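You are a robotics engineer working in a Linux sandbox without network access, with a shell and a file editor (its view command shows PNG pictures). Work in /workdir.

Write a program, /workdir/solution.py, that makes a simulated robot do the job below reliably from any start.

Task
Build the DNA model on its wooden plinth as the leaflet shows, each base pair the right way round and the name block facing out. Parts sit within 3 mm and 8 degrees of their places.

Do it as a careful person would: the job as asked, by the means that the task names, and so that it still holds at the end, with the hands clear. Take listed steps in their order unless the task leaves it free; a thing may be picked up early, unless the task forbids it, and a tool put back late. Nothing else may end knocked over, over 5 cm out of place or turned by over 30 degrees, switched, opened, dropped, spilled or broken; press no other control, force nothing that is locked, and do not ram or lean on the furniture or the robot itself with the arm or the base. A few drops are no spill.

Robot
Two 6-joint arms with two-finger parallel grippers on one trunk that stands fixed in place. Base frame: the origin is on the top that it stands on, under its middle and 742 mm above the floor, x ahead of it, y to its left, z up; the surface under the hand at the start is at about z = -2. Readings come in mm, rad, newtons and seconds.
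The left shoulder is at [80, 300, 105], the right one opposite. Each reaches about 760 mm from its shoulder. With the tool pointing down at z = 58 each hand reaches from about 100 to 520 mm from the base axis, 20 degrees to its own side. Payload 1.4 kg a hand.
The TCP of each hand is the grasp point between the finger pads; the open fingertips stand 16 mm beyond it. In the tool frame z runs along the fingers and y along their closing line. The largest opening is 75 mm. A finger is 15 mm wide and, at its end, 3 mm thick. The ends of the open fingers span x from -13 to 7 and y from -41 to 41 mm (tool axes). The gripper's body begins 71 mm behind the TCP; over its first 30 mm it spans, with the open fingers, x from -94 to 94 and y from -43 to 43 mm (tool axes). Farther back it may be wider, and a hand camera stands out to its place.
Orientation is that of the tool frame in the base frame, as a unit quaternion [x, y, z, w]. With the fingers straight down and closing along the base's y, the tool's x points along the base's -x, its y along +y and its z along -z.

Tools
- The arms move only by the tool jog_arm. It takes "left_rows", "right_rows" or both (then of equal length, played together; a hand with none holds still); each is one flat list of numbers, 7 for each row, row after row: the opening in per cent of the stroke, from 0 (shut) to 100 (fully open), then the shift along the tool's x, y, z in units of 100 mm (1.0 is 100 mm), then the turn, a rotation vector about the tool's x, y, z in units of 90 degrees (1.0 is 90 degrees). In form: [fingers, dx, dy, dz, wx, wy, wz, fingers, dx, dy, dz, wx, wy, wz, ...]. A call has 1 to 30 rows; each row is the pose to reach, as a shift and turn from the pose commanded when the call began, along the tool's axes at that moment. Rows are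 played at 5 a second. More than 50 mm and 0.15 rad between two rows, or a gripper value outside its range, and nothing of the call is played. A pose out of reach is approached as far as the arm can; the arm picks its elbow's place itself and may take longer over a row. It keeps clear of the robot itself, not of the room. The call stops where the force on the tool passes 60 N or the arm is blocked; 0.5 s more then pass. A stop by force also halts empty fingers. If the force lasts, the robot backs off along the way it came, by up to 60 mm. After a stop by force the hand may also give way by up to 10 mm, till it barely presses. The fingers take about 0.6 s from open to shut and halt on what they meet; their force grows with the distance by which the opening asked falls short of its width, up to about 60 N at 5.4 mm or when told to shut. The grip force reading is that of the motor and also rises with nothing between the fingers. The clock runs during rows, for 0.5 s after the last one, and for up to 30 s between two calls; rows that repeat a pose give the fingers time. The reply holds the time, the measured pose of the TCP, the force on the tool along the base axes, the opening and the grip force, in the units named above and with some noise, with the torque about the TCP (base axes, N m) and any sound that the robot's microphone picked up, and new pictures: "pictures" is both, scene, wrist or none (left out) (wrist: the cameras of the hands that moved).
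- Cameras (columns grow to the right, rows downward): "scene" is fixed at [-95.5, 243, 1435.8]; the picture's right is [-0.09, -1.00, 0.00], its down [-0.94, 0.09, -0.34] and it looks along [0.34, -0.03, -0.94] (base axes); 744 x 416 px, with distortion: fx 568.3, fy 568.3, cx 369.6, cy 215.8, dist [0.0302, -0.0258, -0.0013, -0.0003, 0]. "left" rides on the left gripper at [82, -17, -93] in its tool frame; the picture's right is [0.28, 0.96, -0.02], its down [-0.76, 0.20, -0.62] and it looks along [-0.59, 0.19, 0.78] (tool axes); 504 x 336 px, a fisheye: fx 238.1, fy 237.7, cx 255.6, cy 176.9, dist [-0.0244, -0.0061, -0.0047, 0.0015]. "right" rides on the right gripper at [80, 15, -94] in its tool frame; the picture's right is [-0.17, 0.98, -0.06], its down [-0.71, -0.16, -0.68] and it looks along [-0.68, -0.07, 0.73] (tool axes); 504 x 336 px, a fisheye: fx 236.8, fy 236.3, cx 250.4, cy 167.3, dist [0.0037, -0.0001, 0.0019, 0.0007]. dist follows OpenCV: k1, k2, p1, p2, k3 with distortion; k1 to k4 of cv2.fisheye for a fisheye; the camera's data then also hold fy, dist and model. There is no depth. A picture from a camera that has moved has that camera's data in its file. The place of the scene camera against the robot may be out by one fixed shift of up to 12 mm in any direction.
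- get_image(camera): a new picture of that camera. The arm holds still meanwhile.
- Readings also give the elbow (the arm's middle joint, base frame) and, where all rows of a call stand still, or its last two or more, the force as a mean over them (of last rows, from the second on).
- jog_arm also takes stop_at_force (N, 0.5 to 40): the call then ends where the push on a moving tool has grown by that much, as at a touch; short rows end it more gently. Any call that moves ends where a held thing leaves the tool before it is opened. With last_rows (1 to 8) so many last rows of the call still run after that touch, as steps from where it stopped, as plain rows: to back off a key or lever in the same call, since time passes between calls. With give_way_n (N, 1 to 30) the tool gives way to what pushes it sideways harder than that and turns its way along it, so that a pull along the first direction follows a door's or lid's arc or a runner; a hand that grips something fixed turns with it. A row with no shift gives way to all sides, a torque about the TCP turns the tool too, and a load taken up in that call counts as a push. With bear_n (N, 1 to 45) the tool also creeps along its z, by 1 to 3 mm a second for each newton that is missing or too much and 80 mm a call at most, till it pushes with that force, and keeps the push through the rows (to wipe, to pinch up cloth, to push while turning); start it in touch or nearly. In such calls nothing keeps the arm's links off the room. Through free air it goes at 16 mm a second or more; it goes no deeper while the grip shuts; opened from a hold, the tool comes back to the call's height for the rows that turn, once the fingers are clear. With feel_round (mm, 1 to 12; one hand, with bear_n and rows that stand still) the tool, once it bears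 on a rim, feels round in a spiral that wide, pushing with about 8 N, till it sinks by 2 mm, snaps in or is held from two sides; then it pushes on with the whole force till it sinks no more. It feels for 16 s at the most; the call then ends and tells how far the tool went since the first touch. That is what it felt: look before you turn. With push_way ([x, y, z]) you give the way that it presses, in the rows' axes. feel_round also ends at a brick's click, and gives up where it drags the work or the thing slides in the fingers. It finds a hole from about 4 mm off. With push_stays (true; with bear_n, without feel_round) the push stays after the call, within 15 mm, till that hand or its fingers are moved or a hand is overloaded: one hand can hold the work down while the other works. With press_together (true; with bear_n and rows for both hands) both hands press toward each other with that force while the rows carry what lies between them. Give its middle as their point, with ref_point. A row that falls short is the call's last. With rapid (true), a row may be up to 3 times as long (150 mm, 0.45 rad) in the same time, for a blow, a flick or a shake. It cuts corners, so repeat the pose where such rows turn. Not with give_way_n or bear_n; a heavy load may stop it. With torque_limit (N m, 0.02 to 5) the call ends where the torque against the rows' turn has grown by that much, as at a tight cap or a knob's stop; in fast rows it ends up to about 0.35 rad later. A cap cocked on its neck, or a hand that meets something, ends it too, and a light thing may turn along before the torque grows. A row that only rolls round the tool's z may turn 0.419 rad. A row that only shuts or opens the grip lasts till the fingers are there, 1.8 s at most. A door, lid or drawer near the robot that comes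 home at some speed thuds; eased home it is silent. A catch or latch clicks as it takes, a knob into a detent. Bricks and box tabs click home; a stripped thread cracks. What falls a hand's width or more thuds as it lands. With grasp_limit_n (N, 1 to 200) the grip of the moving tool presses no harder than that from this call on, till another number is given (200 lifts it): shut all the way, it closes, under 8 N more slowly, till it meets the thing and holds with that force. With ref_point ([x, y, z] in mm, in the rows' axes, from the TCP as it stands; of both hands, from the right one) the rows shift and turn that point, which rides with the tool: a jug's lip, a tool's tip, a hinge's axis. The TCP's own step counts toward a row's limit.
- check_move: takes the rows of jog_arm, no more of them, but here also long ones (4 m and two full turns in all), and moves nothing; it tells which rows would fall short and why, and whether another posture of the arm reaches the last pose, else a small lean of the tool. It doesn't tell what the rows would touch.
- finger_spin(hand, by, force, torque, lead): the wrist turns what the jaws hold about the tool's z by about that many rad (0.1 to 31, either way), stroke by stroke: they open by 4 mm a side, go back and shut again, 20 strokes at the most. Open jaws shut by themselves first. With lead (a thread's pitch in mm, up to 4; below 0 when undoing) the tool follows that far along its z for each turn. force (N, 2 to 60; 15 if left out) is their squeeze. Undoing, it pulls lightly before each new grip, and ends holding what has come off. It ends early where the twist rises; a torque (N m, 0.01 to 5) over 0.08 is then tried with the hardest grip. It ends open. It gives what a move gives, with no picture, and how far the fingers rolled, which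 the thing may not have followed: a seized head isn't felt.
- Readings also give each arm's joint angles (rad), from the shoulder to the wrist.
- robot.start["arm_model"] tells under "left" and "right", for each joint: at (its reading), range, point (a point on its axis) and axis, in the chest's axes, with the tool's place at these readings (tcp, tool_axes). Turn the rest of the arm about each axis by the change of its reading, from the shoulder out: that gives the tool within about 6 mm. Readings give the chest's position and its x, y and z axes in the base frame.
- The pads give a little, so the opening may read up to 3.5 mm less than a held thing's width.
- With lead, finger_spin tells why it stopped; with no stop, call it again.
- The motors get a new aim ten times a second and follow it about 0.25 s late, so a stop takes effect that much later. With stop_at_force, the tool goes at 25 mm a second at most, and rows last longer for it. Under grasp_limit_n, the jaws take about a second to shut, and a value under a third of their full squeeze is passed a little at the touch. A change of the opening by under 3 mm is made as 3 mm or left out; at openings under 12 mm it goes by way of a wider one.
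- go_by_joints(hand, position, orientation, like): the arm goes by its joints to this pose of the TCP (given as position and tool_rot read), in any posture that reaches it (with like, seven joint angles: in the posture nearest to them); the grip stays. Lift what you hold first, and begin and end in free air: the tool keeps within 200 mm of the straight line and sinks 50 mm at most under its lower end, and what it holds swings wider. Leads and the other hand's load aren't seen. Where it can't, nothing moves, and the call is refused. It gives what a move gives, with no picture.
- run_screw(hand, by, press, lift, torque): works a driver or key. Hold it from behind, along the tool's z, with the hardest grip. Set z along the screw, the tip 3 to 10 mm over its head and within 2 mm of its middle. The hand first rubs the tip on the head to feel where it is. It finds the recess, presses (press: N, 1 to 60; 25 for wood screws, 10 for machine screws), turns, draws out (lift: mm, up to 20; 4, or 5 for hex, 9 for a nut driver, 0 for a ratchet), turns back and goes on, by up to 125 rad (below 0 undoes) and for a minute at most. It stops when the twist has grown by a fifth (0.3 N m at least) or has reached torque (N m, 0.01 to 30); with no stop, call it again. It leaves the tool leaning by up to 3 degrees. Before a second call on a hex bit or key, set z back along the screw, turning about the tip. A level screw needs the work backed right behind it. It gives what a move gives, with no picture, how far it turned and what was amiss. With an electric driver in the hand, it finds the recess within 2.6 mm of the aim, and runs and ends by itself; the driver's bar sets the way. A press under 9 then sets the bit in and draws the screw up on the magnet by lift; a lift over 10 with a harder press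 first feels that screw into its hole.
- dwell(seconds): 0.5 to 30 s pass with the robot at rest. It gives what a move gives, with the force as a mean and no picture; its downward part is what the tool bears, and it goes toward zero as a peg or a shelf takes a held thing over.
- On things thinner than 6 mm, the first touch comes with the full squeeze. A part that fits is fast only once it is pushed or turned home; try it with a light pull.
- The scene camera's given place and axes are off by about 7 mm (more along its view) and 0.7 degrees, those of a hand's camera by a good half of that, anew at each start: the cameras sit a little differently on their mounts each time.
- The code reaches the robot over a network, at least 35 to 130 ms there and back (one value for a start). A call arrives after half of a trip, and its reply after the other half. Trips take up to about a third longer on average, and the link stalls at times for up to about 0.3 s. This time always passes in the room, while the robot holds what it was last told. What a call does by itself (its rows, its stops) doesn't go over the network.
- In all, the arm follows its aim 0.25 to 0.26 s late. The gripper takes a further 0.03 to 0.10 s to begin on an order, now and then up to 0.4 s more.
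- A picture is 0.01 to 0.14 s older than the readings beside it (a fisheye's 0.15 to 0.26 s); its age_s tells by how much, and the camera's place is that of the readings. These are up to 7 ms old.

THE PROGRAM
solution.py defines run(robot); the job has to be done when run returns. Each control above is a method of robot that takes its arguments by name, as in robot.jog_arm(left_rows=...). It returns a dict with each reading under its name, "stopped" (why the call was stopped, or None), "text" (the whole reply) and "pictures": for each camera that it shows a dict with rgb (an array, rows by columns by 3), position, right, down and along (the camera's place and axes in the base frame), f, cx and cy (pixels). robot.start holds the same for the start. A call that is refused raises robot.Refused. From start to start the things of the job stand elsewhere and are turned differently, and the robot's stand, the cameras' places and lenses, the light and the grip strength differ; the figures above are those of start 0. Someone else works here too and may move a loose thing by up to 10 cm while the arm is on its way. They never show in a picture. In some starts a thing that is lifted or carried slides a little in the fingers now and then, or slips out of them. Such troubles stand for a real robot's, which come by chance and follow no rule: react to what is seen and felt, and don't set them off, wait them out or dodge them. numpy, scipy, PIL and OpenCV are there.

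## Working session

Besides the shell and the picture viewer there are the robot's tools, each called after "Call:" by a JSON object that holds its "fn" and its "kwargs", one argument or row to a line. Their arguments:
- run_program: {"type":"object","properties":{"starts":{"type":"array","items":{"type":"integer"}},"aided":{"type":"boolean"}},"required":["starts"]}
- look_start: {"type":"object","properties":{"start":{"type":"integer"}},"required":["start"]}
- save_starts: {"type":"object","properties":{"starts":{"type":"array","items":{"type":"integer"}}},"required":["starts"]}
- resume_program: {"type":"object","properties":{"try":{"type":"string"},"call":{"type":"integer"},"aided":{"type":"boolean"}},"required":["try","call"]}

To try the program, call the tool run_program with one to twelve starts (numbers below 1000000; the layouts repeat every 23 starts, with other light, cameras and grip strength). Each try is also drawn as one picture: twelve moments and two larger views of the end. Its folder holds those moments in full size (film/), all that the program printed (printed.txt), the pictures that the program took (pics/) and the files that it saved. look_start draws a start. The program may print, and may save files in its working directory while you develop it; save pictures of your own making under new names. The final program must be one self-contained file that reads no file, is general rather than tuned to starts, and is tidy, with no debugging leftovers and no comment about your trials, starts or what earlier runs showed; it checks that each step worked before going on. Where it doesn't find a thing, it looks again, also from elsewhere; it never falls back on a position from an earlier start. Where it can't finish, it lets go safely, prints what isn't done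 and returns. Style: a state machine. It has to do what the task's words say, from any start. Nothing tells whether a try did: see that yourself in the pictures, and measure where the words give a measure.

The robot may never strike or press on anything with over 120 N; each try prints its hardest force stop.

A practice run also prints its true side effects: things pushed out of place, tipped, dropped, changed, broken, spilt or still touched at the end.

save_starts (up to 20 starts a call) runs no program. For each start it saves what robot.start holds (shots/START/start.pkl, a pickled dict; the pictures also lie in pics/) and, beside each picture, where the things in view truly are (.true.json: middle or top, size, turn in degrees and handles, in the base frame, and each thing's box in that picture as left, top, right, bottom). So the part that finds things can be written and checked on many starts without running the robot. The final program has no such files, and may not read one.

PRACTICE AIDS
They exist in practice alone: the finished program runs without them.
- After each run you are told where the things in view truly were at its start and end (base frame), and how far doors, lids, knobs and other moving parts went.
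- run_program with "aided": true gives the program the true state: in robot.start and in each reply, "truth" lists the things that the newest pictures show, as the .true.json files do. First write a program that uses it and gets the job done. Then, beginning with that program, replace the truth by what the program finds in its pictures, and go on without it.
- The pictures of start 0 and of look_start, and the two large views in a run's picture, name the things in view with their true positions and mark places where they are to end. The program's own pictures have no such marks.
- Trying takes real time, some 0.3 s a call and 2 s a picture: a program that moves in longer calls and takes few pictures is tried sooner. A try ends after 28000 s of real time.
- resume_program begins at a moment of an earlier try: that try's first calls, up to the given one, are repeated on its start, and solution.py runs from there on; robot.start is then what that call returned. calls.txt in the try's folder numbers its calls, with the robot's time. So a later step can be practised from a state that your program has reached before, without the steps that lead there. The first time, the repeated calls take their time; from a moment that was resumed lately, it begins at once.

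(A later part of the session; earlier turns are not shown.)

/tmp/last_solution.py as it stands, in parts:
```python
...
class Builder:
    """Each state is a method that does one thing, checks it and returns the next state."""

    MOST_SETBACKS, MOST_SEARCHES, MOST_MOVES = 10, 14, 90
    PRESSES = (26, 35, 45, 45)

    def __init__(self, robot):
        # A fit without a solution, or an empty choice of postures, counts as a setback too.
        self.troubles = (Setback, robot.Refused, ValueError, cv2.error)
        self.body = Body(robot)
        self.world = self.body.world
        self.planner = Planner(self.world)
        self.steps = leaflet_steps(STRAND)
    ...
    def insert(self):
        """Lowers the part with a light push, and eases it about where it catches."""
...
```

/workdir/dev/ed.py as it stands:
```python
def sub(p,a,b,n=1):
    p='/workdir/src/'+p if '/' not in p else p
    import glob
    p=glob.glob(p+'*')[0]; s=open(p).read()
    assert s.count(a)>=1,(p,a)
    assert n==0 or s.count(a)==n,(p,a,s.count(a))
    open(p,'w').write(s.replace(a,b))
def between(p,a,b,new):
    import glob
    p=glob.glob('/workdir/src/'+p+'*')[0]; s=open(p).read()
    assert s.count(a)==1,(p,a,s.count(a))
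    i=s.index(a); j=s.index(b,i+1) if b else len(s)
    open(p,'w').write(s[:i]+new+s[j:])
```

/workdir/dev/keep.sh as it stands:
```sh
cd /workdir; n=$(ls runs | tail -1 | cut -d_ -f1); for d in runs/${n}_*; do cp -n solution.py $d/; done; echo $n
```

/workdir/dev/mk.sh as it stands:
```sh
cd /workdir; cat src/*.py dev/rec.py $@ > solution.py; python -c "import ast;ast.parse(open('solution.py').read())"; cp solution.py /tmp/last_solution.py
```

Call:
{"fn": "run_program", "kwargs": {
  "starts": [104,105,107,108,109,110,111,112,113,114,115,116],
  "aided": true
}}

```text
start 104: the program ran to its end; ended at 790 s after 374 calls; force stops 0; side effects: none; picture: runs/029_start104/film.png
truly, at the start (base frame, mm): model plinth middle [357.0, -66.0, 19.0], turned -98.0 degrees; name block middle [403.0, -441.0, 2.0], turned -9.0 degrees; backbone rung middle [126.0, -127.0, 5.0], turned -59.0 degrees; green and red base pair middle [224.0, -376.0, -3.0], turned 15.0 degrees; backbone rung middle [268.0, 92.0, 5.0], turned -154.0 degrees; green and red base pair middle [297.0, -243.0, -3.0], turned -2.0 degrees; backbone rung middle [239.0, 198.0, 5.0], turned -178.0 degrees; yellow and blue base pair middle [448.0, -267.0, -3.0], turned -163.0 degrees; backbone rung middle [195.0, 412.0, 5.0], turned 68.0 degrees; yellow and blue base pair middle [510.0, -133.0, -3.0], turned 19.0 degrees; backbone rung middle [497.0, -44.0, 5.0], turned -65.0 degrees; yellow and blue base pair middle [336.0, -207.0, -3.0], turned 178.0 degrees; backbone rung middle [386.0, 175.0, 5.0], turned 84.0 degrees; green and red base pair middle [447.0, -350.0, -3.0], turned 0.0 degrees; backbone rung middle [603.0, 200.0, 5.0], turned 156.0 degrees; green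 and red base pair middle [457.0, -222.0, -3.0], turned 8.0 degrees
truly, at the end (base frame, mm): model plinth middle [357.0, -66.0, 19.0], turned -98.0 degrees; name block middle [306.0, -58.0, 23.0], turned -98.0 degrees; backbone rung middle [358.0, -65.0, 69.0], turned -82.0 degrees; green and red base pair middle [359.0, -66.0, 180.0], turned 133.0 degrees; backbone rung middle [357.0, -65.0, 50.0], turned -118.0 degrees; green and red base pair middle [359.0, -65.0, 143.0], turned -119.0 degrees; backbone rung middle [358.0, -65.0, 105.0], turned 169.0 degrees; yellow and blue base pair middle [359.0, -65.0, 125.0], turned -155.0 degrees; backbone rung middle [359.0, -65.0, 197.0], turned -10.0 degrees; yellow and blue base pair middle [358.0, -66.0, 107.0], turned -11.0 degrees; backbone rung middle [358.0, -65.0, 87.0], turned -47.0 degrees; yellow and blue base pair middle [358.0, -65.0, 88.0], turned -47.0 degrees; backbone rung middle [358.0, -65.0, 124.0], turned 25.0 degrees; green and red base pair middle [359.0, -65.0, 161.0], turned 98.0 degrees; backbone rung middle [359.0, -65.0, 160.0], turned 98.0 degrees; green and red base pair middle [358.0, -66.0, 70.0], turned 98.0 degrees
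25 moves 1 setbacks; The model is built.

start 105: the program ran to its end; ended at 752 s after 356 calls; force stops 0; side effects: none; picture: runs/029_start105/film.png
truly, at the start (base frame, mm): model plinth middle [241.0, 120.0, 19.0], turned 81.0 degrees; name block middle [346.0, -266.0, 1.0], turned -45.0 degrees; backbone rung middle [374.0, 252.0, 4.0], turned 0.0 degrees; green and red base pair middle [262.0, -92.0, -5.0], turned -177.0 degrees; backbone rung middle [264.0, 282.0, 4.0], turned -92.0 degrees; green and red base pair middle [382.0, -150.0, -5.0], turned -178.0 degrees; backbone rung middle [309.0, 421.0, 4.0], turned -22.0 degrees; yellow and blue base pair middle [118.0, -63.0, -5.0], turned 177.0 degrees; backbone rung middle [375.0, 521.0, 4.0], turned -16.0 degrees; yellow and blue base pair middle [391.0, 74.0, -5.0], turned -35.0 degrees; backbone rung middle [445.0, 146.0, 4.0], turned 146.0 degrees; yellow and blue base pair middle [177.0, -140.0, -5.0], turned 7.0 degrees; backbone rung middle [497.0, 330.0, 4.0], turned -3.0 degrees; green and red base pair middle [407.0, -192.0, -5.0], turned 0.0 degrees; backbone rung middle [609.0, 378.0, 4.0], turned 142.0 degrees; green and red base pair middle [394.0, 0.0, -5.0], turned -9.0 degrees
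truly, at the end (base frame, mm): model plinth middle [241.0, 120.0, 19.0], turned 81.0 degrees; name block middle [296.0, 111.0, 23.0], turned 81.0 degrees; backbone rung middle [241.0, 120.0, 72.0], turned -83.0 degrees; green and red base pair middle [241.0, 120.0, 151.0], turned 61.0 degrees; backbone rung middle [241.0, 119.0, 52.0], turned -119.0 degrees; green and red base pair middle [241.0, 120.0, 171.0], turned -83.0 degrees; backbone rung middle [241.0, 119.0, 111.0], turned -11.0 degrees; yellow and blue base pair middle [242.0, 119.0, 93.0], turned 134.0 degrees; backbone rung middle [241.0, 120.0, 150.0], turned -119.0 degrees; yellow and blue base pair middle [241.0, 120.0, 132.0], turned 25.0 degrees; backbone rung middle [241.0, 119.0, 91.0], turned 133.0 degrees; yellow and blue base pair middle [241.0, 119.0, 112.0], turned 169.0 degrees; backbone rung middle [241.0, 120.0, 130.0], turned 25.0 degrees; green and red base pair middle [241.0, 120.0, 190.0], turned -47.0 degrees; backbone rung middle [241.0, 120.0, 189.0], turned 133.0 degrees; green and red base pair middle [241.0, 119.0, 73.0], turned -83.0 degrees
23 moves 0 setbacks; The model is built.

start 107: the program ran to its end; ended at 762 s after 355 calls; force stops 0; side effects: none; picture: runs/029_start107/film.png
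truly, at the start (base frame, mm): model plinth middle [244.0, 171.0, 16.0], turned -86.0 degrees; name block middle [386.0, -198.0, 0.0], turned 15.0 degrees; backbone rung middle [96.0, 444.0, 3.0], turned 3.0 degrees; green and red base pair middle [233.0, 23.0, -6.0], turned -169.0 degrees; backbone rung middle [279.0, 381.0, 3.0], turned -23.0 degrees; green and red base pair middle [248.0, -158.0, -6.0], turned 27.0 degrees; backbone rung middle [402.0, 666.0, 3.0], turned -122.0 degrees; yellow and blue base pair middle [366.0, -124.0, -6.0], turned -175.0 degrees; backbone rung middle [183.0, 588.0, 3.0], turned 119.0 degrees; yellow and blue base pair middle [381.0, 34.0, -6.0], turned -16.0 degrees; backbone rung middle [389.0, 145.0, 3.0], turned -61.0 degrees; yellow and blue base pair middle [332.0, 3.0, -6.0], turned 175.0 degrees; backbone rung middle [411.0, 337.0, 3.0], turned -114.0 degrees; green and red base pair middle [148.0, -46.0, -6.0], turned -3.0 degrees; backbone rung middle [516.0, 434.0, 3.0], turned 17.0 degrees; green and red base pair middle [376.0, -37.0, -6.0], turned 10.0 degrees
truly, at the end (base frame, mm): model plinth middle [244.0, 171.0, 16.0], turned -86.0 degrees; name block middle [193.0, 167.0, 20.0], turned -86.0 degrees; backbone rung middle [245.0, 172.0, 154.0], turned 110.0 degrees; green and red base pair middle [244.0, 171.0, 48.0], turned -106.0 degrees; backbone rung middle [244.0, 171.0, 65.0], turned -70.0 degrees; green and red base pair middle [246.0, 171.0, 174.0], turned 146.0 degrees; backbone rung middle [246.0, 171.0, 172.0], turned 146.0 degrees; yellow and blue base pair middle [245.0, 171.0, 102.0], turned 2.0 degrees; backbone rung middle [245.0, 171.0, 119.0], turned 38.0 degrees; yellow and blue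 base pair middle [245.0, 171.0, 84.0], turned -34.0 degrees; backbone rung middle [244.0, 171.0, 47.0], turned -106.0 degrees; yellow and blue base pair middle [245.0, 171.0, 120.0], turned -142.0 degrees; backbone rung middle [245.0, 171.0, 83.0], turned 146.0 degrees; green and red base pair middle [245.0, 172.0, 156.0], turned 110.0 degrees; backbone rung middle [245.0, 171.0, 136.0], turned -106.0 degrees; green and red base pair middle [245.0, 172.0, 138.0], turned -106.0 degrees
23 moves 0 setbacks; The model is built.

start 108: the program ran to its end; ended at 875 s after 411 calls; force stops 0; side effects: none; picture: runs/029_start108/film.png
truly, at the start (base frame, mm): model plinth middle [276.0, 209.0, 26.0], turned -99.0 degrees; name block middle [427.0, -181.0, 9.0], turned 111.0 degrees; backbone rung middle [319.0, 330.0, 12.0], turned -4.0 degrees; green and red base pair middle [170.0, -103.0, 3.0], turned 126.0 degrees; backbone rung middle [324.0, 440.0, 12.0], turned -22.0 degrees; green and red base pair middle [392.0, -28.0, 3.0], turned 167.0 degrees; backbone rung middle [304.0, 560.0, 12.0], turned -77.0 degrees; yellow and blue base pair middle [259.0, 101.0, 3.0], turned -10.0 degrees; backbone rung middle [280.0, 691.0, 12.0], turned 139.0 degrees; yellow and blue base pair middle [309.0, -58.0, 3.0], turned 175.0 degrees; backbone rung middle [502.0, 329.0, 12.0], turned -45.0 degrees; yellow and blue base pair middle [277.0, 36.0, 3.0], turned 176.0 degrees; backbone rung middle [497.0, 424.0, 12.0], turned -15.0 degrees; green and red base pair middle [428.0, 69.0, 3.0], turned 180.0 degrees; backbone rung middle [549.0, 570.0, 12.0], turned 61.0 degrees; green and red base pair middle [392.0, 25.0, 3.0], turned -2.0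 degrees
truly, at the end (base frame, mm): model plinth middle [276.0, 209.0, 26.0], turned -99.0 degrees; name block middle [220.0, 217.0, 31.0], turned -99.0 degrees; backbone rung middle [276.0, 209.0, 61.0], turned -119.0 degrees; green and red base pair middle [276.0, 209.0, 182.0], turned 97.0 degrees; backbone rung middle [276.0, 209.0, 81.0], turned -83.0 degrees; green and red base pair middle [276.0, 209.0, 162.0], turned -119.0 degrees; backbone rung middle [276.0, 209.0, 121.0], turned 169.0 degrees; yellow and blue base pair middle [276.0, 208.0, 102.0], turned -47.0 degrees; backbone rung middle [276.0, 209.0, 180.0], turned -83.0 degrees; yellow and blue base pair middle [277.0, 209.0, 222.0], turned -12.0 degrees; backbone rung middle [276.0, 209.0, 101.0], turned -47.0 degrees; yellow and blue base pair middle [276.0, 209.0, 122.0], turned -11.0 degrees; backbone rung middle [276.0, 209.0, 160.0], turned 61.0 degrees; green and red base pair middle [276.0, 209.0, 82.0], turned 97.0 degrees; backbone rung middle [277.0, 209.0, 200.0], turned -47.0 degrees; green and red base pair middle [276.0, 209.0, 202.0], turned 132.0 degrees
27 moves 2 setbacks; The model is built.

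start 109: the program ran to its end; ended at 822 s after 372 calls; force stops 0; side effects: none; picture: runs/029_start109/film.png
truly, at the start (base frame, mm): model plinth middle [256.0, 236.0, 20.0], turned -62.0 degrees; name block middle [419.0, -92.0, 3.0], turned 6.0 degrees; backbone rung middle [188.0, 342.0, 7.0], turned 3.0 degrees; green and red base pair middle [312.0, 2.0, -2.0], turned -177.0 degrees; backbone rung middle [176.0, 451.0, 7.0], turned 14.0 degrees; green and red base pair middle [94.0, 121.0, -2.0], turned 42.0 degrees; backbone rung middle [168.0, 538.0, 7.0], turned 12.0 degrees; yellow and blue base pair middle [400.0, -41.0, -2.0], turned -172.0 degrees; yellow and blue base pair middle [398.0, 120.0, -2.0], turned 8.0 degrees; backbone rung middle [378.0, 314.0, 7.0], turned 116.0 degrees; yellow and blue base pair middle [357.0, 50.0, -2.0], turned 177.0 degrees; backbone rung middle [446.0, 443.0, 7.0], turned -178.0 degrees; green and red base pair middle [274.0, -140.0, -2.0], turned 0.0 degrees; backbone rung middle [387.0, 524.0, 7.0], turned 14.0 degrees; green and red base pair middle [255.0, 87.0, -2.0], turned -15.0 degrees; backbone rung middle [359.0, 702.0, 7.0], turned 17.0 degrees
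truly, at the end (base frame, mm): model plinth middle [256.0, 236.0, 20.0], turned -62.0 degrees; name block middle [209.0, 211.0, 25.0], turned -61.0 degrees; backbone rung middle [257.0, 236.0, 73.0], turned -46.0 degrees; green and red base pair middle [256.0, 237.0, 150.0], turned -81.0 degrees; backbone rung middle [257.0, 236.0, 92.0], turned -10.0 degrees; green and red base pair middle [257.0, 236.0, 74.0], turned 134.0 degrees; backbone rung middle [256.0, 236.0, 130.0], turned -118.0 degrees; yellow and blue base pair middle [257.0, 236.0, 208.0], turned 27.0 degrees; backbone rung middle [256.0, 236.0, 168.0], turned -46.0 degrees; yellow and blue base pair middle [257.0, 236.0, 93.0], turned -10.0 degrees; backbone rung middle [256.0, 236.0, 54.0], turned 98.0 degrees; yellow and blue base pair middle [256.0, 237.0, 131.0], turned -118.0 degrees; backbone rung middle [257.0, 236.0, 111.0], turned -154.0 degrees; green and red base pair middle [257.0, 236.0, 188.0], turned 170.0 degrees; backbone rung middle [256.0, 236.0, 149.0], turned -81.0 degrees; green and red base pair middle [256.0, 236.0, 55.0], turned -82.0 degrees
25 moves 2 setbacks; The model is built.

start 110: the program ran to its end; ended at 759 s after 351 calls; force stops 0; side effects: none; picture: runs/029_start110/film.png
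truly, at the start (base frame, mm): model plinth middle [328.0, -108.0, 20.0], turned -88.0 degrees; name block middle [464.0, -427.0, 3.0], turned 27.0 degrees; backbone rung middle [184.0, 10.0, 6.0], turned -70.0 degrees; green and red base pair middle [176.0, -277.0, -2.0], turned 9.0 degrees; backbone rung middle [474.0, -60.0, 6.0], turned 155.0 degrees; green and red base pair middle [172.0, -216.0, -2.0], turned 2.0 degrees; backbone rung middle [321.0, 13.0, 6.0], turned 172.0 degrees; yellow and blue base pair middle [501.0, -353.0, -2.0], turned -172.0 degrees; backbone rung middle [333.0, 365.0, 6.0], turned -84.0 degrees; yellow and blue base pair middle [439.0, -217.0, -2.0], turned -126.0 degrees; backbone rung middle [462.0, 43.0, 6.0], turned -3.0 degrees; yellow and blue base pair middle [237.0, -399.0, -2.0], turned -180.0 degrees; backbone rung middle [368.0, 162.0, 6.0], turned 31.0 degrees; green and red base pair middle [295.0, -235.0, -2.0], turned 174.0 degrees; backbone rung middle [187.0, 204.0, 6.0], turned 178.0 degrees; green and red base pair middle [402.0, -390.0, -2.0], turned 3.0 degrees
truly, at the end (base frame, mm): model plinth middle [328.0, -108.0, 20.0], turned -88.0 degrees; name block middle [274.0, -109.0, 25.0], turned -88.0 degrees; backbone rung middle [328.0, -108.0, 72.0], turned -72.0 degrees; green and red base pair middle [328.0, -109.0, 187.0], turned 144.0 degrees; backbone rung middle [328.0, -108.0, 91.0], turned 144.0 degrees; green and red base pair middle [328.0, -108.0, 74.0], turned 108.0 degrees; backbone rung middle [328.0, -108.0, 53.0], turned 72.0 degrees; yellow and blue base pair middle [328.0, -109.0, 206.0], turned 0.0 degrees; backbone rung middle [328.0, -109.0, 186.0], turned 144.0 degrees; yellow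 and blue base pair middle [328.0, -108.0, 93.0], turned -36.0 degrees; backbone rung middle [328.0, -108.0, 110.0], turned 0.0 degrees; yellow and blue base pair middle [328.0, -108.0, 130.0], turned -144.0 degrees; backbone rung middle [328.0, -108.0, 129.0], turned 36.0 degrees; green and red base pair middle [328.0, -108.0, 55.0], turned -108.0 degrees; backbone rung middle [328.0, -108.0, 148.0], turned 72.0 degrees; green and red base pair middle [327.0, -109.0, 168.0], turned 108.0 degrees
23 moves 0 setbacks; The model is built.

start 111: the program ran to its end; ended at 811 s after 370 calls; force stops 0; side effects: none; picture: runs/029_start111/film.png
truly, at the start (base frame, mm): model plinth middle [275.0, 252.0, 22.0], turned -85.0 degrees; name block middle [254.0, -143.0, 4.0], turned 19.0 degrees; backbone rung middle [232.0, 366.0, 8.0], turned 3.0 degrees; green and red base pair middle [238.0, 81.0, -1.0], turned 14.0 degrees; backbone rung middle [213.0, 461.0, 8.0], turned 17.0 degrees; green and red base pair middle [244.0, 12.0, -1.0], turned -178.0 degrees; backbone rung middle [43.0, 487.0, 8.0], turned 12.0 degrees; yellow and blue base pair middle [268.0, 138.0, -1.0], turned -7.0 degrees; backbone rung middle [213.0, 603.0, 8.0], turned 179.0 degrees; yellow and blue base pair middle [288.0, -83.0, -1.0], turned -179.0 degrees; backbone rung middle [414.0, 340.0, 8.0], turned 12.0 degrees; yellow and blue base pair middle [141.0, -26.0, -1.0], turned -148.0 degrees; backbone rung middle [403.0, 455.0, 8.0], turned 14.0 degrees; green and red base pair middle [377.0, -28.0, -1.0], turned -17.0 degrees; backbone rung middle [387.0, 535.0, 8.0], turned -13.0 degrees; green and red base pair middle [399.0, 113.0, -1.0], turned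 1.0 degrees
truly, at the end (base frame, mm): model plinth middle [246.0, 243.0, 22.0], turned -84.0 degrees; name block middle [191.0, 237.0, 26.0], turned -84.0 degrees; backbone rung middle [246.0, 243.0, 56.0], turned -104.0 degrees; green and red base pair middle [247.0, 243.0, 174.0], turned 112.0 degrees; backbone rung middle [246.0, 243.0, 114.0], turned 4.0 degrees; green and red base pair middle [246.0, 243.0, 76.0], turned 112.0 degrees; backbone rung middle [247.0, 243.0, 172.0], turned -68.0 degrees; yellow and blue base pair middle [246.0, 244.0, 96.0], turned -32.0 degrees; backbone rung middle [247.0, 243.0, 153.0], turned 76.0 degrees; yellow and blue base pair middle [247.0, 243.0, 213.0], turned 4.0 degrees; backbone rung middle [246.0, 243.0, 75.0], turned -68.0 degrees; yellow and blue base pair middle [247.0, 244.0, 135.0], turned -140.0 degrees; backbone rung middle [246.0, 243.0, 95.0], turned -32.0 degrees; green and red base pair middle [247.0, 243.0, 193.0], turned 148.0 degrees; backbone rung middle [247.0, 244.0, 133.0], turned -140.0 degrees; green and red base pair middle [247.0, 244.0, 154.0], turned -104.0 degrees
25 moves 0 setbacks; The model is built.

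start 112: the program ran to its end; ended at 807 s after 375 calls; force stops 0; side effects: none; picture: runs/029_start112/film.png
truly, at the start (base frame, mm): model plinth middle [308.0, -142.0, 18.0], turned -86.0 degrees; name block middle [394.0, -469.0, 2.0], turned -12.0 degrees; backbone rung middle [302.0, -13.0, 5.0], turned 14.0 degrees; green and red base pair middle [298.0, -324.0, -4.0], turned 7.0 degrees; backbone rung middle [285.0, 83.0, 5.0], turned 12.0 degrees; green and red base pair middle [315.0, -509.0, -4.0], turned 21.0 degrees; backbone rung middle [299.0, 183.0, 5.0], turned 27.0 degrees; yellow and blue base pair middle [296.0, -388.0, -4.0], turned -10.0 degrees; backbone rung middle [573.0, 187.0, 5.0], turned 119.0 degrees; yellow and blue base pair middle [290.0, -282.0, -4.0], turned 175.0 degrees; backbone rung middle [461.0, -95.0, 5.0], turned -51.0 degrees; yellow and blue base pair middle [252.0, -422.0, -4.0], turned 172.0 degrees; backbone rung middle [448.0, 9.0, 5.0], turned -171.0 degrees; green and red base pair middle [443.0, -441.0, -4.0], turned -12.0 degrees; backbone rung middle [402.0, 361.0, 5.0], turned 134.0 degrees; green and red base pair middle [415.0, -335.0, -4.0], turned 6.0 degrees
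truly, at the end (base frame, mm): model plinth middle [308.0, -142.0, 18.0], turned -86.0 degrees; name block middle [257.0, -146.0, 22.0], turned -87.0 degrees; backbone rung middle [308.0, -142.0, 49.0], turned 74.0 degrees; green and red base pair middle [308.0, -141.0, 139.0], turned -106.0 degrees; backbone rung middle [308.0, -142.0, 102.0], turned 2.0 degrees; green and red base pair middle [308.0, -142.0, 50.0], turned -106.0 degrees; backbone rung middle [308.0, -142.0, 156.0], turned -70.0 degrees; yellow and blue base pair middle [308.0, -142.0, 86.0], turned -34.0 degrees; backbone rung middle [308.0, -142.0, 174.0], turned 146.0 degrees; yellow and blue base pair middle [308.0, -142.0, 104.0], turned 2.0 degrees; backbone rung middle [308.0, -142.0, 67.0], turned -70.0 degrees; yellow and blue base pair middle [309.0, -142.0, 193.0], turned 3.0 degrees; backbone rung middle [308.0, -142.0, 120.0], turned -142.0 degrees; green and red base pair middle [309.0, -142.0, 175.0], turned 146.0 degrees; backbone rung middle [309.0, -142.0, 192.0], turned 2.0 degrees; green and red base pair middle [308.0, -142.0, 157.0], turned 110.0 degrees
25 moves 0 setbacks; The model is built.

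start 113: the program ran to its end; ended at 746 s after 339 calls; force stops 0; side effects: none; picture: runs/029_start113/film.png
truly, at the start (base frame, mm): model plinth middle [304.0, 191.0, 22.0], turned -96.0 degrees; name block middle [456.0, -157.0, 4.0], turned -23.0 degrees; backbone rung middle [189.0, 348.0, 8.0], turned -118.0 degrees; green and red base pair middle [146.0, 28.0, -2.0], turned -18.0 degrees; backbone rung middle [438.0, 718.0, 8.0], turned -166.0 degrees; green and red base pair middle [402.0, -57.0, -2.0], turned -164.0 degrees; backbone rung middle [354.0, 483.0, 8.0], turned 31.0 degrees; yellow and blue base pair middle [266.0, 55.0, -2.0], turned 5.0 degrees; backbone rung middle [152.0, 469.0, 8.0], turned -2.0 degrees; yellow and blue base pair middle [436.0, -92.0, -2.0], turned 13.0 degrees; backbone rung middle [414.0, 319.0, 8.0], turned -154.0 degrees; yellow and blue base pair middle [418.0, 7.0, -2.0], turned -8.0 degrees; backbone rung middle [464.0, 153.0, 8.0], turned 122.0 degrees; green and red base pair middle [408.0, 73.0, -2.0], turned -11.0 degrees; backbone rung middle [603.0, 443.0, 8.0], turned -69.0 degrees; green and red base pair middle [290.0, 0.0, -2.0], turned -177.0 degrees
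truly, at the end (base frame, mm): model plinth middle [304.0, 191.0, 22.0], turned -96.0 degrees; name block middle [248.0, 197.0, 27.0], turned -96.0 degrees; backbone rung middle [304.0, 191.0, 96.0], turned 136.0 degrees; green and red base pair middle [305.0, 191.0, 176.0], turned 100.0 degrees; backbone rung middle [305.0, 191.0, 194.0], turned 136.0 degrees; green and red base pair middle [305.0, 192.0, 156.0], turned -116.0 degrees; backbone rung middle [304.0, 191.0, 115.0], turned -8.0 degrees; yellow and blue base pair middle [305.0, 191.0, 97.0], turned -44.0 degrees; backbone rung middle [305.0, 191.0, 135.0], turned -152.0 degrees; yellow and blue base pair middle [305.0, 192.0, 216.0], turned -9.0 degrees; backbone rung middle [304.0, 191.0, 56.0], turned -116.0 degrees; yellow and blue base pair middle [305.0, 191.0, 137.0], turned -152.0 degrees; backbone rung middle [304.0, 191.0, 76.0], turned 100.0 degrees; green and red base pair middle [305.0, 191.0, 58.0], turned -116.0 degrees; backbone rung middle [305.0, 191.0, 175.0], turned -80.0 degrees; green and red base pair middle [304.0, 191.0, 77.0], turned 100.0 degrees
23 moves 0 setbacks; The model is built.

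start 114: the program ran to its end; ended at 803 s after 361 calls; force stops 0; side effects: none; picture: runs/029_start114/film.png
truly, at the start (base frame, mm): model plinth middle [370.0, 276.0, 25.0], turned -98.0 degrees; name block middle [349.0, -140.0, 9.0], turned -39.0 degrees; backbone rung middle [204.0, 327.0, 12.0], turned -9.0 degrees; green and red base pair middle [196.0, -43.0, 4.0], turned -34.0 degrees; backbone rung middle [214.0, 398.0, 12.0], turned -12.0 degrees; green and red base pair middle [242.0, -131.0, 4.0], turned 24.0 degrees; backbone rung middle [223.0, 549.0, 12.0], turned 133.0 degrees; yellow and blue base pair middle [344.0, -53.0, 4.0], turned 178.0 degrees; backbone rung middle [240.0, 700.0, 12.0], turned 17.0 degrees; yellow and blue base pair middle [469.0, 67.0, 4.0], turned 176.0 degrees; backbone rung middle [624.0, 489.0, 12.0], turned 64.0 degrees; yellow and blue base pair middle [202.0, 176.0, 4.0], turned -160.0 degrees; backbone rung middle [489.0, 441.0, 12.0], turned -8.0 degrees; green and red base pair middle [221.0, 91.0, 4.0], turned -143.0 degrees; backbone rung middle [433.0, 572.0, 12.0], turned 112.0 degrees; green and red base pair middle [416.0, 129.0, 4.0], turned 156.0 degrees
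truly, at the end (base frame, mm): model plinth middle [370.0, 276.0, 25.0], turned -98.0 degrees; name block middle [321.0, 283.0, 29.0], turned -97.0 degrees; backbone rung middle [370.0, 276.0, 55.0], turned -118.0 degrees; green and red base pair middle [371.0, 276.0, 144.0], turned -118.0 degrees; backbone rung middle [370.0, 276.0, 72.0], turned -82.0 degrees; green and red base pair middle [371.0, 276.0, 179.0], turned 134.0 degrees; backbone rung middle [371.0, 276.0, 107.0], turned 171.0 degrees; yellow and blue base pair middle [371.0, 276.0, 196.0], turned -10.0 degrees; backbone rung middle [371.0, 276.0, 142.0], turned -118.0 degrees; yellow and blue base pair middle [371.0, 276.0, 109.0], turned -9.0 degrees; backbone rung middle [371.0, 276.0, 195.0], turned -10.0 degrees; yellow and blue base pair middle [371.0, 276.0, 91.0], turned -45.0 degrees; backbone rung middle [371.0, 276.0, 90.0], turned -46.0 degrees; green and red base pair middle [370.0, 276.0, 74.0], turned 99.0 degrees; backbone rung middle [371.0, 276.0, 125.0], turned 26.0 degrees; green and red base pair middle [370.0, 276.0, 56.0], turned -118.0 degrees
25 moves 1 setbacks; The model is built.

start 115: the program ran to its end; ended at 752 s after 343 calls; force stops 0; side effects: none; picture: runs/029_start115/film.png
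truly, at the start (base frame, mm): model plinth middle [342.0, 211.0, 24.0], turned -99.0 degrees; name block middle [467.0, -135.0, 8.0], turned -24.0 degrees; backbone rung middle [166.0, 218.0, 11.0], turned -75.0 degrees; green and red base pair middle [170.0, -49.0, 2.0], turned 29.0 degrees; backbone rung middle [352.0, 415.0, 11.0], turned 11.0 degrees; green and red base pair middle [417.0, 96.0, 2.0], turned -2.0 degrees; backbone rung middle [277.0, 540.0, 11.0], turned 3.0 degrees; yellow and blue base pair middle [228.0, 83.0, 2.0], turned -29.0 degrees; backbone rung middle [173.0, 642.0, 11.0], turned -102.0 degrees; yellow and blue base pair middle [441.0, 5.0, 2.0], turned -162.0 degrees; backbone rung middle [489.0, 265.0, 11.0], turned 77.0 degrees; yellow and blue base pair middle [365.0, -98.0, 2.0], turned -179.0 degrees; backbone rung middle [488.0, 456.0, 11.0], turned 22.0 degrees; green and red base pair middle [215.0, 29.0, 2.0], turned -3.0 degrees; backbone rung middle [426.0, 663.0, 11.0], turned 69.0 degrees; green and red base pair middle [425.0, -50.0, 2.0], turned 2.0 degrees
truly, at the end (base frame, mm): model plinth middle [342.0, 211.0, 24.0], turned -99.0 degrees; name block middle [290.0, 218.0, 29.0], turned -98.0 degrees; backbone rung middle [342.0, 211.0, 56.0], turned -119.0 degrees; green and red base pair middle [343.0, 211.0, 76.0], turned 98.0 degrees; backbone rung middle [342.0, 211.0, 93.0], turned -46.0 degrees; green and red base pair middle [342.0, 211.0, 57.0], turned -118.0 degrees; backbone rung middle [342.0, 211.0, 111.0], turned -11.0 degrees; yellow and blue base pair middle [343.0, 211.0, 94.0], turned -46.0 degrees; backbone rung middle [342.0, 210.0, 148.0], turned -119.0 degrees; yellow and blue base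 pair middle [342.0, 211.0, 131.0], turned -155.0 degrees; backbone rung middle [342.0, 211.0, 74.0], turned 98.0 degrees; yellow and blue base pair middle [342.0, 211.0, 204.0], turned -11.0 degrees; backbone rung middle [342.0, 211.0, 129.0], turned 25.0 degrees; green and red base pair middle [342.0, 211.0, 149.0], turned -119.0 degrees; backbone rung middle [342.0, 210.0, 166.0], turned -83.0 degrees; green and red base pair middle [342.0, 210.0, 186.0], turned 133.0 degrees
23 moves 0 setbacks; The model is built.

start 116: the program ran to its end; ended at 800 s after 377 calls; force stops 0; side effects: none; picture: runs/029_start116/film.png
truly, at the start (base frame, mm): model plinth middle [246.0, 223.0, 28.0], turned -95.0 degrees; name block middle [363.0, -167.0, 10.0], turned 28.0 degrees; backbone rung middle [268.0, 335.0, 14.0], turned -18.0 degrees; green and red base pair middle [202.0, -33.0, 4.0], turned -11.0 degrees; backbone rung middle [226.0, 469.0, 14.0], turned 20.0 degrees; green and red base pair middle [239.0, -118.0, 4.0], turned -8.0 degrees; backbone rung middle [284.0, 550.0, 14.0], turned -17.0 degrees; yellow and blue base pair middle [194.0, 13.0, 4.0], turned -5.0 degrees; backbone rung middle [296.0, 704.0, 14.0], turned 178.0 degrees; yellow and blue base pair middle [359.0, 44.0, 4.0], turned 3.0 degrees; backbone rung middle [419.0, 191.0, 14.0], turned -100.0 degrees; yellow and blue base pair middle [181.0, 74.0, 4.0], turned 167.0 degrees; backbone rung middle [532.0, 606.0, 14.0], turned -155.0 degrees; green and red base pair middle [396.0, -82.0, 4.0], turned -4.0 degrees; backbone rung middle [467.0, 504.0, 14.0], turned 160.0 degrees; green and red base pair middle [406.0, 85.0, 4.0], turned -29.0 degrees
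truly, at the end (base frame, mm): model plinth middle [246.0, 223.0, 28.0], turned -95.0 degrees; name block middle [189.0, 228.0, 33.0], turned -95.0 degrees; backbone rung middle [246.0, 223.0, 63.0], turned -115.0 degrees; green and red base pair middle [247.0, 224.0, 164.0], turned -116.0 degrees; backbone rung middle [246.0, 223.0, 103.0], turned -43.0 degrees; green and red base pair middle [247.0, 224.0, 204.0], turned 137.0 degrees; backbone rung middle [247.0, 223.0, 123.0], turned -7.0 degrees; yellow and blue base pair middle [247.0, 223.0, 124.0], turned -7.0 degrees; backbone rung middle [247.0, 224.0, 163.0], turned 64.0 degrees; yellow and blue base pair middle [246.0, 224.0, 104.0], turned -43.0 degrees; backbone rung middle [246.0, 223.0, 83.0], turned -79.0 degrees; yellow and blue base pair middle [247.0, 223.0, 144.0], turned -151.0 degrees; backbone rung middle [247.0, 224.0, 203.0], turned 137.0 degrees; green and red base pair middle [247.0, 224.0, 184.0], turned 101.0 degrees; backbone rung middle [247.0, 224.0, 143.0], turned 29.0 degrees; green and red base pair middle [246.0, 223.0, 64.0], turned -115.0 degrees
25 moves 0 setbacks; The model is built.
```

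```bash
cd /workdir && sh dev/keep.sh; grep -H Setback runs/029_*/trace.txt | cut -c1-150; cat dev/judge.py | head -50; python dev/judge.py runs/029_* 2>&1 | cut -c1-200 | tail -14; ls runs/029_start104 runs/029_start104/film
```

```text
029
runs/029_start104/trace.txt:Setback: the arm was stopped: stopped in row 6 (left hand): the held thing left the tool; the commanded pose is now the me
runs/029_start108/trace.txt:Setback: the arm was stopped: stopped in row 16 (left hand): the held thing left the tool; the commanded pose is now the m
runs/029_start108/trace.txt:Setback: the arm was stopped: stopped in row 11 (right hand): the held thing left the tool; the commanded pose is now the 
runs/029_start109/trace.txt:Setback: the arm was stopped: a row fell short
runs/029_start109/trace.txt:Setback: the cap is not where it was
runs/029_start114/trace.txt:Setback: the arm was stopped: stopped in row 9 (left hand): the held thing left the tool; the commanded pose is now the me
# judge.py RUN[:call]...: true offsets of the built parts (aided logs)
import pickle,sys,numpy as np
for a in sys.argv[1:]:
    run,*c=a.split(':'); L=pickle.load(open(f'/workdir/runs/{run}/log.pkl','rb'))[:int(c[0]) if c else None]
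    T=[x[2]['truth'] for x in L if isinstance(x[2],dict) and x[2].get('truth')]
    P=[x for t in T for x in t if x['name']=='model plinth'][-1]; s=P['size'][0]/140; got={}
    y=np.radians(P['yaw']); R=np.array([[np.cos(y),np.sin(y)],[-np.sin(y),np.cos(y)]])
    for t in T[-6:]:
        for x in t:
            d=R@np.subtract(x['centre'],P['centre'])[:2]; z=(x['foot_top_z'][0]-P['foot_top_z'][0])/s
            if z<10 or np.hypot(*d)>70: continue
            w=lambda a,p:round((a+p/2)%p-p/2)
            if 'block' in x['name']: got[-1]=f"blk({d[0]:.0f},{d[1]+53*s:.0f},{w(x['yaw']-P['yaw'],360)})"; continue
            pair='pair' in x['name']; k=round((z-46.1-9.7*pair)/18.85)
            if not 0<=k<9: continue
            b='ATGGCTAAC'[k]; e=w(x['yaw']-P['yaw']+20-36*k-180*(b in 'TC'),360 if pair else 180)
            got[2*k+pair]=f"{'rp'[pair]}{k+1}({d[0]:.0f},{d[1]:.0f},{e}{',T%d'%x['tilt'] if x['tilt'] else ''})"+'WRONG'*(pair and ('green' in x['name'])!=(b in 'AT'))
    print(run,' '.join(got[k] for k in sorted(got)).replace('-0,','0,'))
Traceback (most recent call last):
  File "/workdir/dev/judge.py", line 4, in <module>
    run,*c=a.split(':'); L=pickle.load(open(f'/workdir/runs/{run}/log.pkl','rb'))[:int(c[0]) if c else None]
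                                       ~~~~^^^^^^^^^^^^^^^^^^^^^^^^^^^^^^^^^^^^^
FileNotFoundError: [Errno 2] No such file or directory: '/workdir/runs/runs/029_start104/log.pkl'
runs/029_start104:
calls.txt
film
film.png
log.pkl
pics
printed.txt
solution.py
trace.txt

runs/029_start104/film:
00_0s.png
01_40s.png
02_64s.png
03_99s.png
04_144s.png
05_201s.png
06_250s.png
07_351s.png
08_486s.png
09_635s.png
10_708s.png
11_790s.png
```

View /workdir/runs/029_start104/film.png

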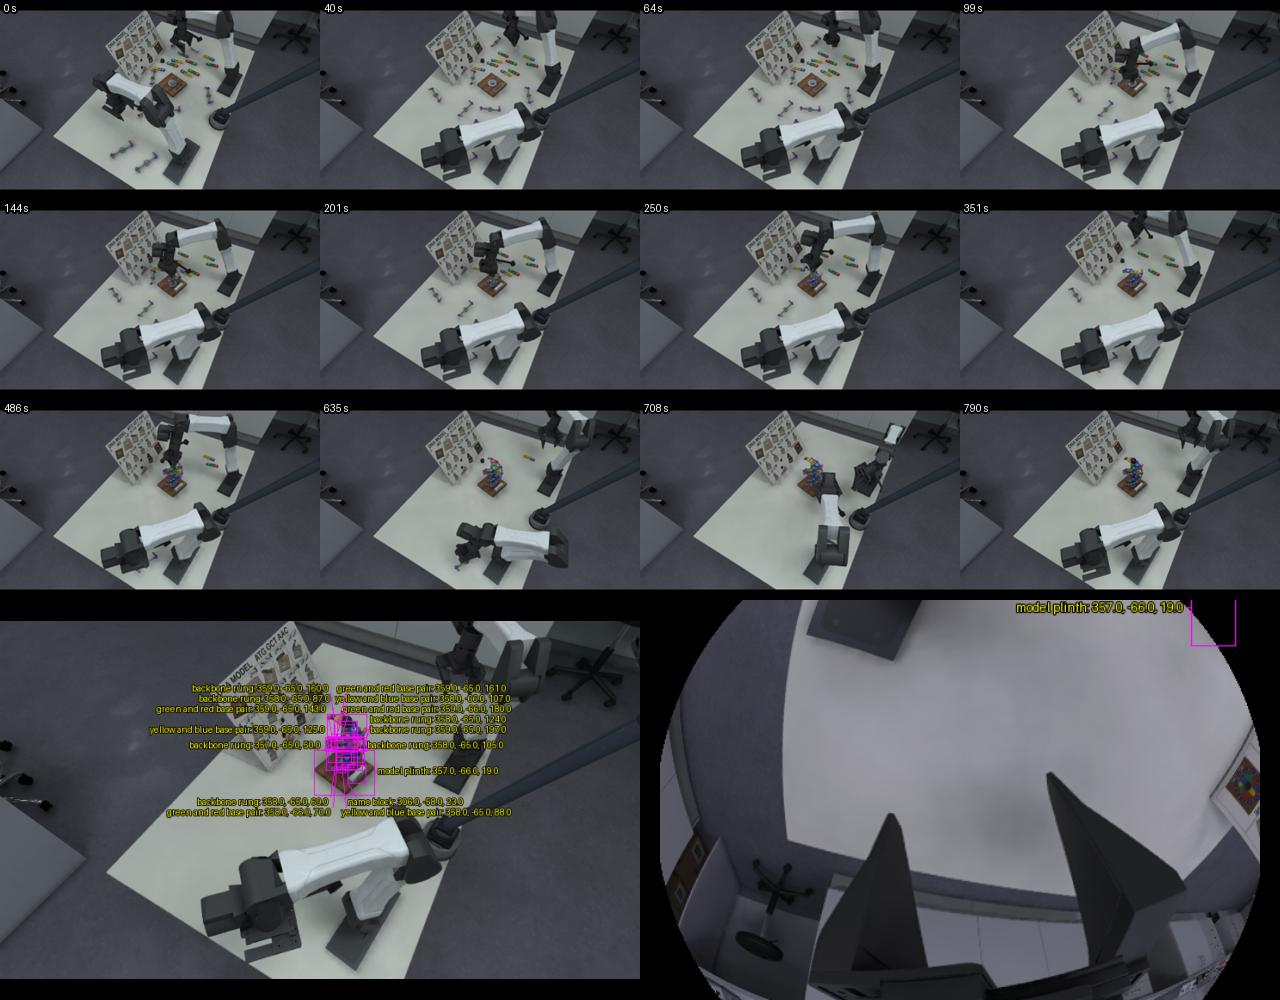

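```bash
cd /workdir && grep -B7 -A9 Setback runs/029_start109/trace.txt | cut -c1-210; cd runs; python ../dev/judge.py 029_* | python -c "
import sys,re
for l in sys.stdin:
    it=re.findall(r'(\w+)\(([^)]*)\)(WRONG)?',l)
    print(l.split()[0],len(it),'worst',max(it,key=lambda x:sum(int(v.strip('T'))**2 for v in x[1].split(',')[:2])),max(abs(int(x[1].split(',')[2])) for x in it),'WRONG' in l)"; grep -h "insert\|thumb on" 029_*/trace.txt | grep -A1 "thumb on" | grep insert | cut -c1-30 | tr '\n' ' '
```

```text
  [15] lettering -1.00 0.93 0.26 1.00 [ -59.39 -168.87   89.16] 
  [15] direct cost 8.78 ideal 0.51 
[15] t=44 MOVE left name block [419. -91.  -6.] -> name block w 16.3 lean -20
  [19] approach [ 1.94  3.97 31.39] F [-1.4  2.6 -1.7] q 0.80/132 -!
  [20] approach [ 0.29 -1.65  0.86] F [ 1.2 -1.7 -0.2] q 0.68/147 -!
  [24] slid name block 0.76 0.90 [ 1.83 -0.17  2.28] [-0.29 -0.87 -0.55] 
  TEXT 25 left hand out of reach, approached as far as the arm can: row 5 (row 5: the arm would meet the robot's body; short by 4.0 mm and 0.0 rad)
Setback: the arm was stopped: a row fell short
  [26] refuge [220. 660.] 0.00 0.00 
  [34] lettering -1.00 0.84 0.28 1.00 [  62.16 -145.59  101.53] 
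  [34] direct cost 4.88 ideal 2.23 
[34] t=87 MOVE left name block [220. 660.  -5.] -> name block w 16.3 lean 10
  [36] approach [-0.89  0.18 31.94] F [0.1 1.1 0. ] q 0.94/81 0.64/25
  [37] approach [-0.07 -0.05  2.1 ] F [1.7 2.1 0.6] q 0.82/106 -!
  [38] approach [ 0.08 -0.52 -0.93] F [0.5 0.4 0.3] q 0.90/125 -!
  [43] align [ 0.07 -0.29  9.49] [-0.13  0.12 -0.07] F [-0.1  0.1 -0.2] q 0.44/100 0.94/507
  [45] insert -3.00 [-0.1  -0.32  0.11] [ 0.08  0.25 -0.12] F [0.2 0.5 3.7] q 0.60/74 0.89/551
--
  [317] insert -1.16 [-0.22 -0.59 -0.27] [-0.59 -0.12  0.09] F [ 0.5 -1.5  2.5] q 0.70/147 0.88/87
  [318] insert -3.00 [ 0.09 -0.44  0.11] [-0.83 -0.47 -0.03] F [-1.   0.2  2.7] q 0.54/108 0.74/100
  [320] released [-0.52 -0.27  0.63] [-0.09 -0.38  0.05] [ 0.16 -0.74] F [ 0.8 -0.4 -2.3] q 0.95/163 0.84/114
  [320] relay cost 2.63 direct inf ideal 0.36 
[320] t=697 MOVE right cap [438.  21.  -6.] -> [260.  20.] w 29.8 lean -20
  [324] ADD cap [416.  71.  -5.] 0.01 
  [324] LOSE cap [438.  21.  -6.] 69 
Setback: the cap is not where it was
  [326] relay cost 2.82 direct inf ideal 0.36 
[326] t=710 MOVE left cap [416.  71.  -5.] -> [300.  40.] w 29.8 lean -15
  [330] approach [ 1.5   2.16 38.46] F [ 0.6 -0.6  0.5] q 1.00/75 -!
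  [331] approach [ 1.5  -1.34  0.55] F [ 0.9  0.  -0.1] q 0.88/76 -!
  [337] slot -64.00 0.98 
  [344] direct cost 1.66 ideal 0.36 
[344] t=755 MOVE left cap [300.  41.  -5.] -> cap w 29.8 lean -20
  [346] approach [ 0.23  0.88 33.17] F [ 0.3 -0.3 -0.2] q 1.00/77 -!
  [347] approach [ 0.71 -0.96  1.45] F [-0.3  0.2 -0.6] q 1.00/81 -!
029_start104 15 worst ('p5', '-1,2,-1', '') 1 False
029_start105 15 worst ('p3', '-1,-1,1', '') 1 False
029_start107 15 worst ('r8', '0,2,0', '') 0 False
029_start108 15 worst ('blk', '1,0,0', '') 1 False
029_start109 15 worst ('blk', '0,1,1', '') 1 False
029_start110 15 worst ('p7', '1,-1,0', '') 0 False
029_start111 15 worst ('r5', '-1,1,0', '') 0 False
029_start112 15 worst ('p6', '-1,0,0', '') 1 False
029_start113 15 worst ('p6', '-1,1,0', '') 1 False
029_start114 15 worst ('r3', '0,1,0', '') 1 False
029_start115 15 worst ('blk', '1,0,1', '') 1 False
029_start116 15 worst ('r5', '-1,1,0', '') 1 False
  [364] insert 0.03 F [1.2 1.3   [346] insert 0.01 F [ 0.4 -0   [345] insert 0.25 F [-1.4 -0   [403] insert 0.27 F [-0.4 -1   [364] insert -0.21 F [ 0.3 -   [343] insert 0.24 F [-0.1 -0   [360] insert -0.12 F [-0.3 -   [355] insert 4.91 F [ 0.1 -0   [360] insert 4.87 F [ 0.2 -0   [365] insert 0.22 F [-0.9  0   [331] insert 0.28 F [ 0.3 -0   [353] insert -0.43 F [-0.3     [337] insert -0.05 F [-0.4     [367] insert 0.88 F [ 0.2 -1 
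```

```bash
cd /workdir && for f in runs/02[2-9]_*/trace.txt; do n=$(grep -c "thumb on" $f); [ $n -gt 0 ] && echo "$n"; done | sort | uniq -c; for f in runs/02[2-9]_*/trace.txt; do n=$(grep -c "thumb on" $f); [ $n -gt 2 ] && (echo $f; grep -A40 "] thumb [0-9]" $f | cut -c1-140 | head -14); done
```

```text
     35 1
      7 2
      3 3
      1 4
      1 5
runs/022_start51/trace.txt
  [395] thumb 23 -7.64 
  [400] thumb on [-7.6 -4.2 -2.5] [0.9 0.1 3.4] 
  [402] insert 4.60 F [ 0.1  0.7 -0.9] q 0.81/67 0.85/81
  [405] thumb on [-7.78 -2.61 -2.96] [-0.7 -0.9  3. ] 
  [407] insert 4.57 F [ 0.3 -1.1 -0.9] q 0.82/68 0.84/80
  [410] thumb on [-7.78 -2.23 -2.68] [-0.3 -0.8  2.5] 
  [412] insert 4.43 F [ 0.   0.2 -0.4] q 0.64/69 0.85/81
  [415] thumb on [-7.92 -1.56 -2.57] [-0.7 -0.4  2.5] 
  [417] insert 4.34 F [ 0.6 -0.2 -1.1] q 0.66/73 0.81/75
Not done: cap is not in.
runs/024_start74/trace.txt
  [507] thumb 23 -4.47 
  [512] thumb on [ 4.41 -4.   -0.35] [-0.4  0.1  4.4] 
  [514] insert 4.80 F [0.9 0.3 0.3] q 0.83/70 0.95/79
  [517] thumb on [ 3.89 -2.38 -1.07] [ 0.2 -0.2  3.3] 
  TEXT 518 right hand out of reach, approached as far as the arm can: row 9 (row 9: the arm would meet the robot's body; short by 10.0 mm an
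  [519] insert 2.40 F [ 0.   0.1 12.2] q 0.64/42 0.83/64
  TEXT 522 right hand out of reach, approached as far as the arm can: row 3 (row 3: the arm would meet the robot's body; short by 6.0 mm and
  [522] thumb on [ 11.35 -12.33  -0.84] [ 0.2  1.  19.9] 
  [524] insert 1.46 F [-1.5 -0.6  9.9] q 0.73/49 0.12/69!
  [527] thumb on [ 8.97 -8.92 -1.61] [ 0.7 -0.5 18.4] 
  [529] insert 1.45 F [-0.5 -0.5 10.2] q 0.56/48! 0.09/78!
Setback: the cap's gap does not show
  [536] thumb 23 -4.53 
  [543] thumb on [ 6.79 -5.18 -0.25] [0.6 0.3 5.3] 
runs/027_start95/trace.txt
  [337] thumb 39 -16.19 
  [342] thumb on [ 0.06 -0.76 -0.94] [-1.5  0.9  3.8] 
  [344] insert 4.49 F [-0.5  0.3 -0.4] q 0.84/58 0.89/69
  [347] thumb on [-0.02  0.74 -1.08] [-1.  -0.8  4. ] 
  [349] insert 1.76 F [ 0.4  0.  -1.2] q 0.92/65 0.88/74
  [352] thumb on [ 0.11 -0.28 -1.09] [0.2 1.9 4. ] 
  [354] insert 0.19 F [-0.2  0.3 -0.7] q 0.97/59 0.87/74
  [362] inspect [73, 0, 10, 0, 12, 0, 20, 0, 20, 5, 40, 22, 48, 22, 52, 43, 37, 25, 38, 64, 44] 
The model is built.
runs/027_start97/trace.txt
  [394] thumb 33 -19.83 
  [399] thumb on [ 1.43 -0.86 -0.15] [-0.2 -0.2  3.9] 
  [401] insert 4.48 F [-0.1 -0.7 -0.2] q 0.77/65 0.72/66
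  [404] thumb on [-0.34 -0.93 -2.02] [-0.5 -1.5  4.4] 
  [406] insert 4.07 F [-0.7 -0.6 -0.9] q 0.87/68 0.67/74
  [409] thumb on [-0.86 -0.26 -1.57] [-0.2 -0.8  2.4] 
  [411] insert -0.47 F [-0.3  1.2 -1.3] q 0.91/64 0.71/76
  [415] inspect [97, 2, 18, 4, 27, -1, 23, 2, 33, 3, 28, -1, 38, 1, 40, 33, 51, 26, 45, 67, 31] 
The model is built.
runs/029_start112/trace.txt
  [348] thumb 40 -17.00 
  [353] thumb on [ 0.61 -0.89 -1.66] [0.6 0.1 3.6] 
  [355] insert 4.91 F [ 0.1 -0.3 -0.7] q 0.91/65 0.85/84
  [358] thumb on [-0.51 -2.8  -3.02] [0.2 1.5 3.1] 
  [360] insert 4.87 F [ 0.2 -0.9 -0.4] q 0.88/64 0.76/83
  [363] thumb on [ 0.94 -1.55 -2.71] [0.  0.3 3.8] 
  [365] insert 0.22 F [-0.9  0.6  0.2] q 0.97/64 0.82/94
  [373] inspect [181, 38, 37, 14, 24, 12, 32, 30, 47, 33, 44, 28, 32, 16, 47, 24, 60, 39, 89, 111, 53] 
The model is built.
```

```bash
cd /workdir && python - <<'E'
import sys; sys.path.insert(0,'dev')
from ed import *
sub('n_','PRESSES = (26, 35, 45, 45)','PRESSES = (26, 35, 45, 53, 53)')
E
cat > dev/hard.py <<'E'

Builder.PRESSES=(53,53,53,53)
E
sh dev/mk.sh dev/hard.py
```

```text
(no output)
```

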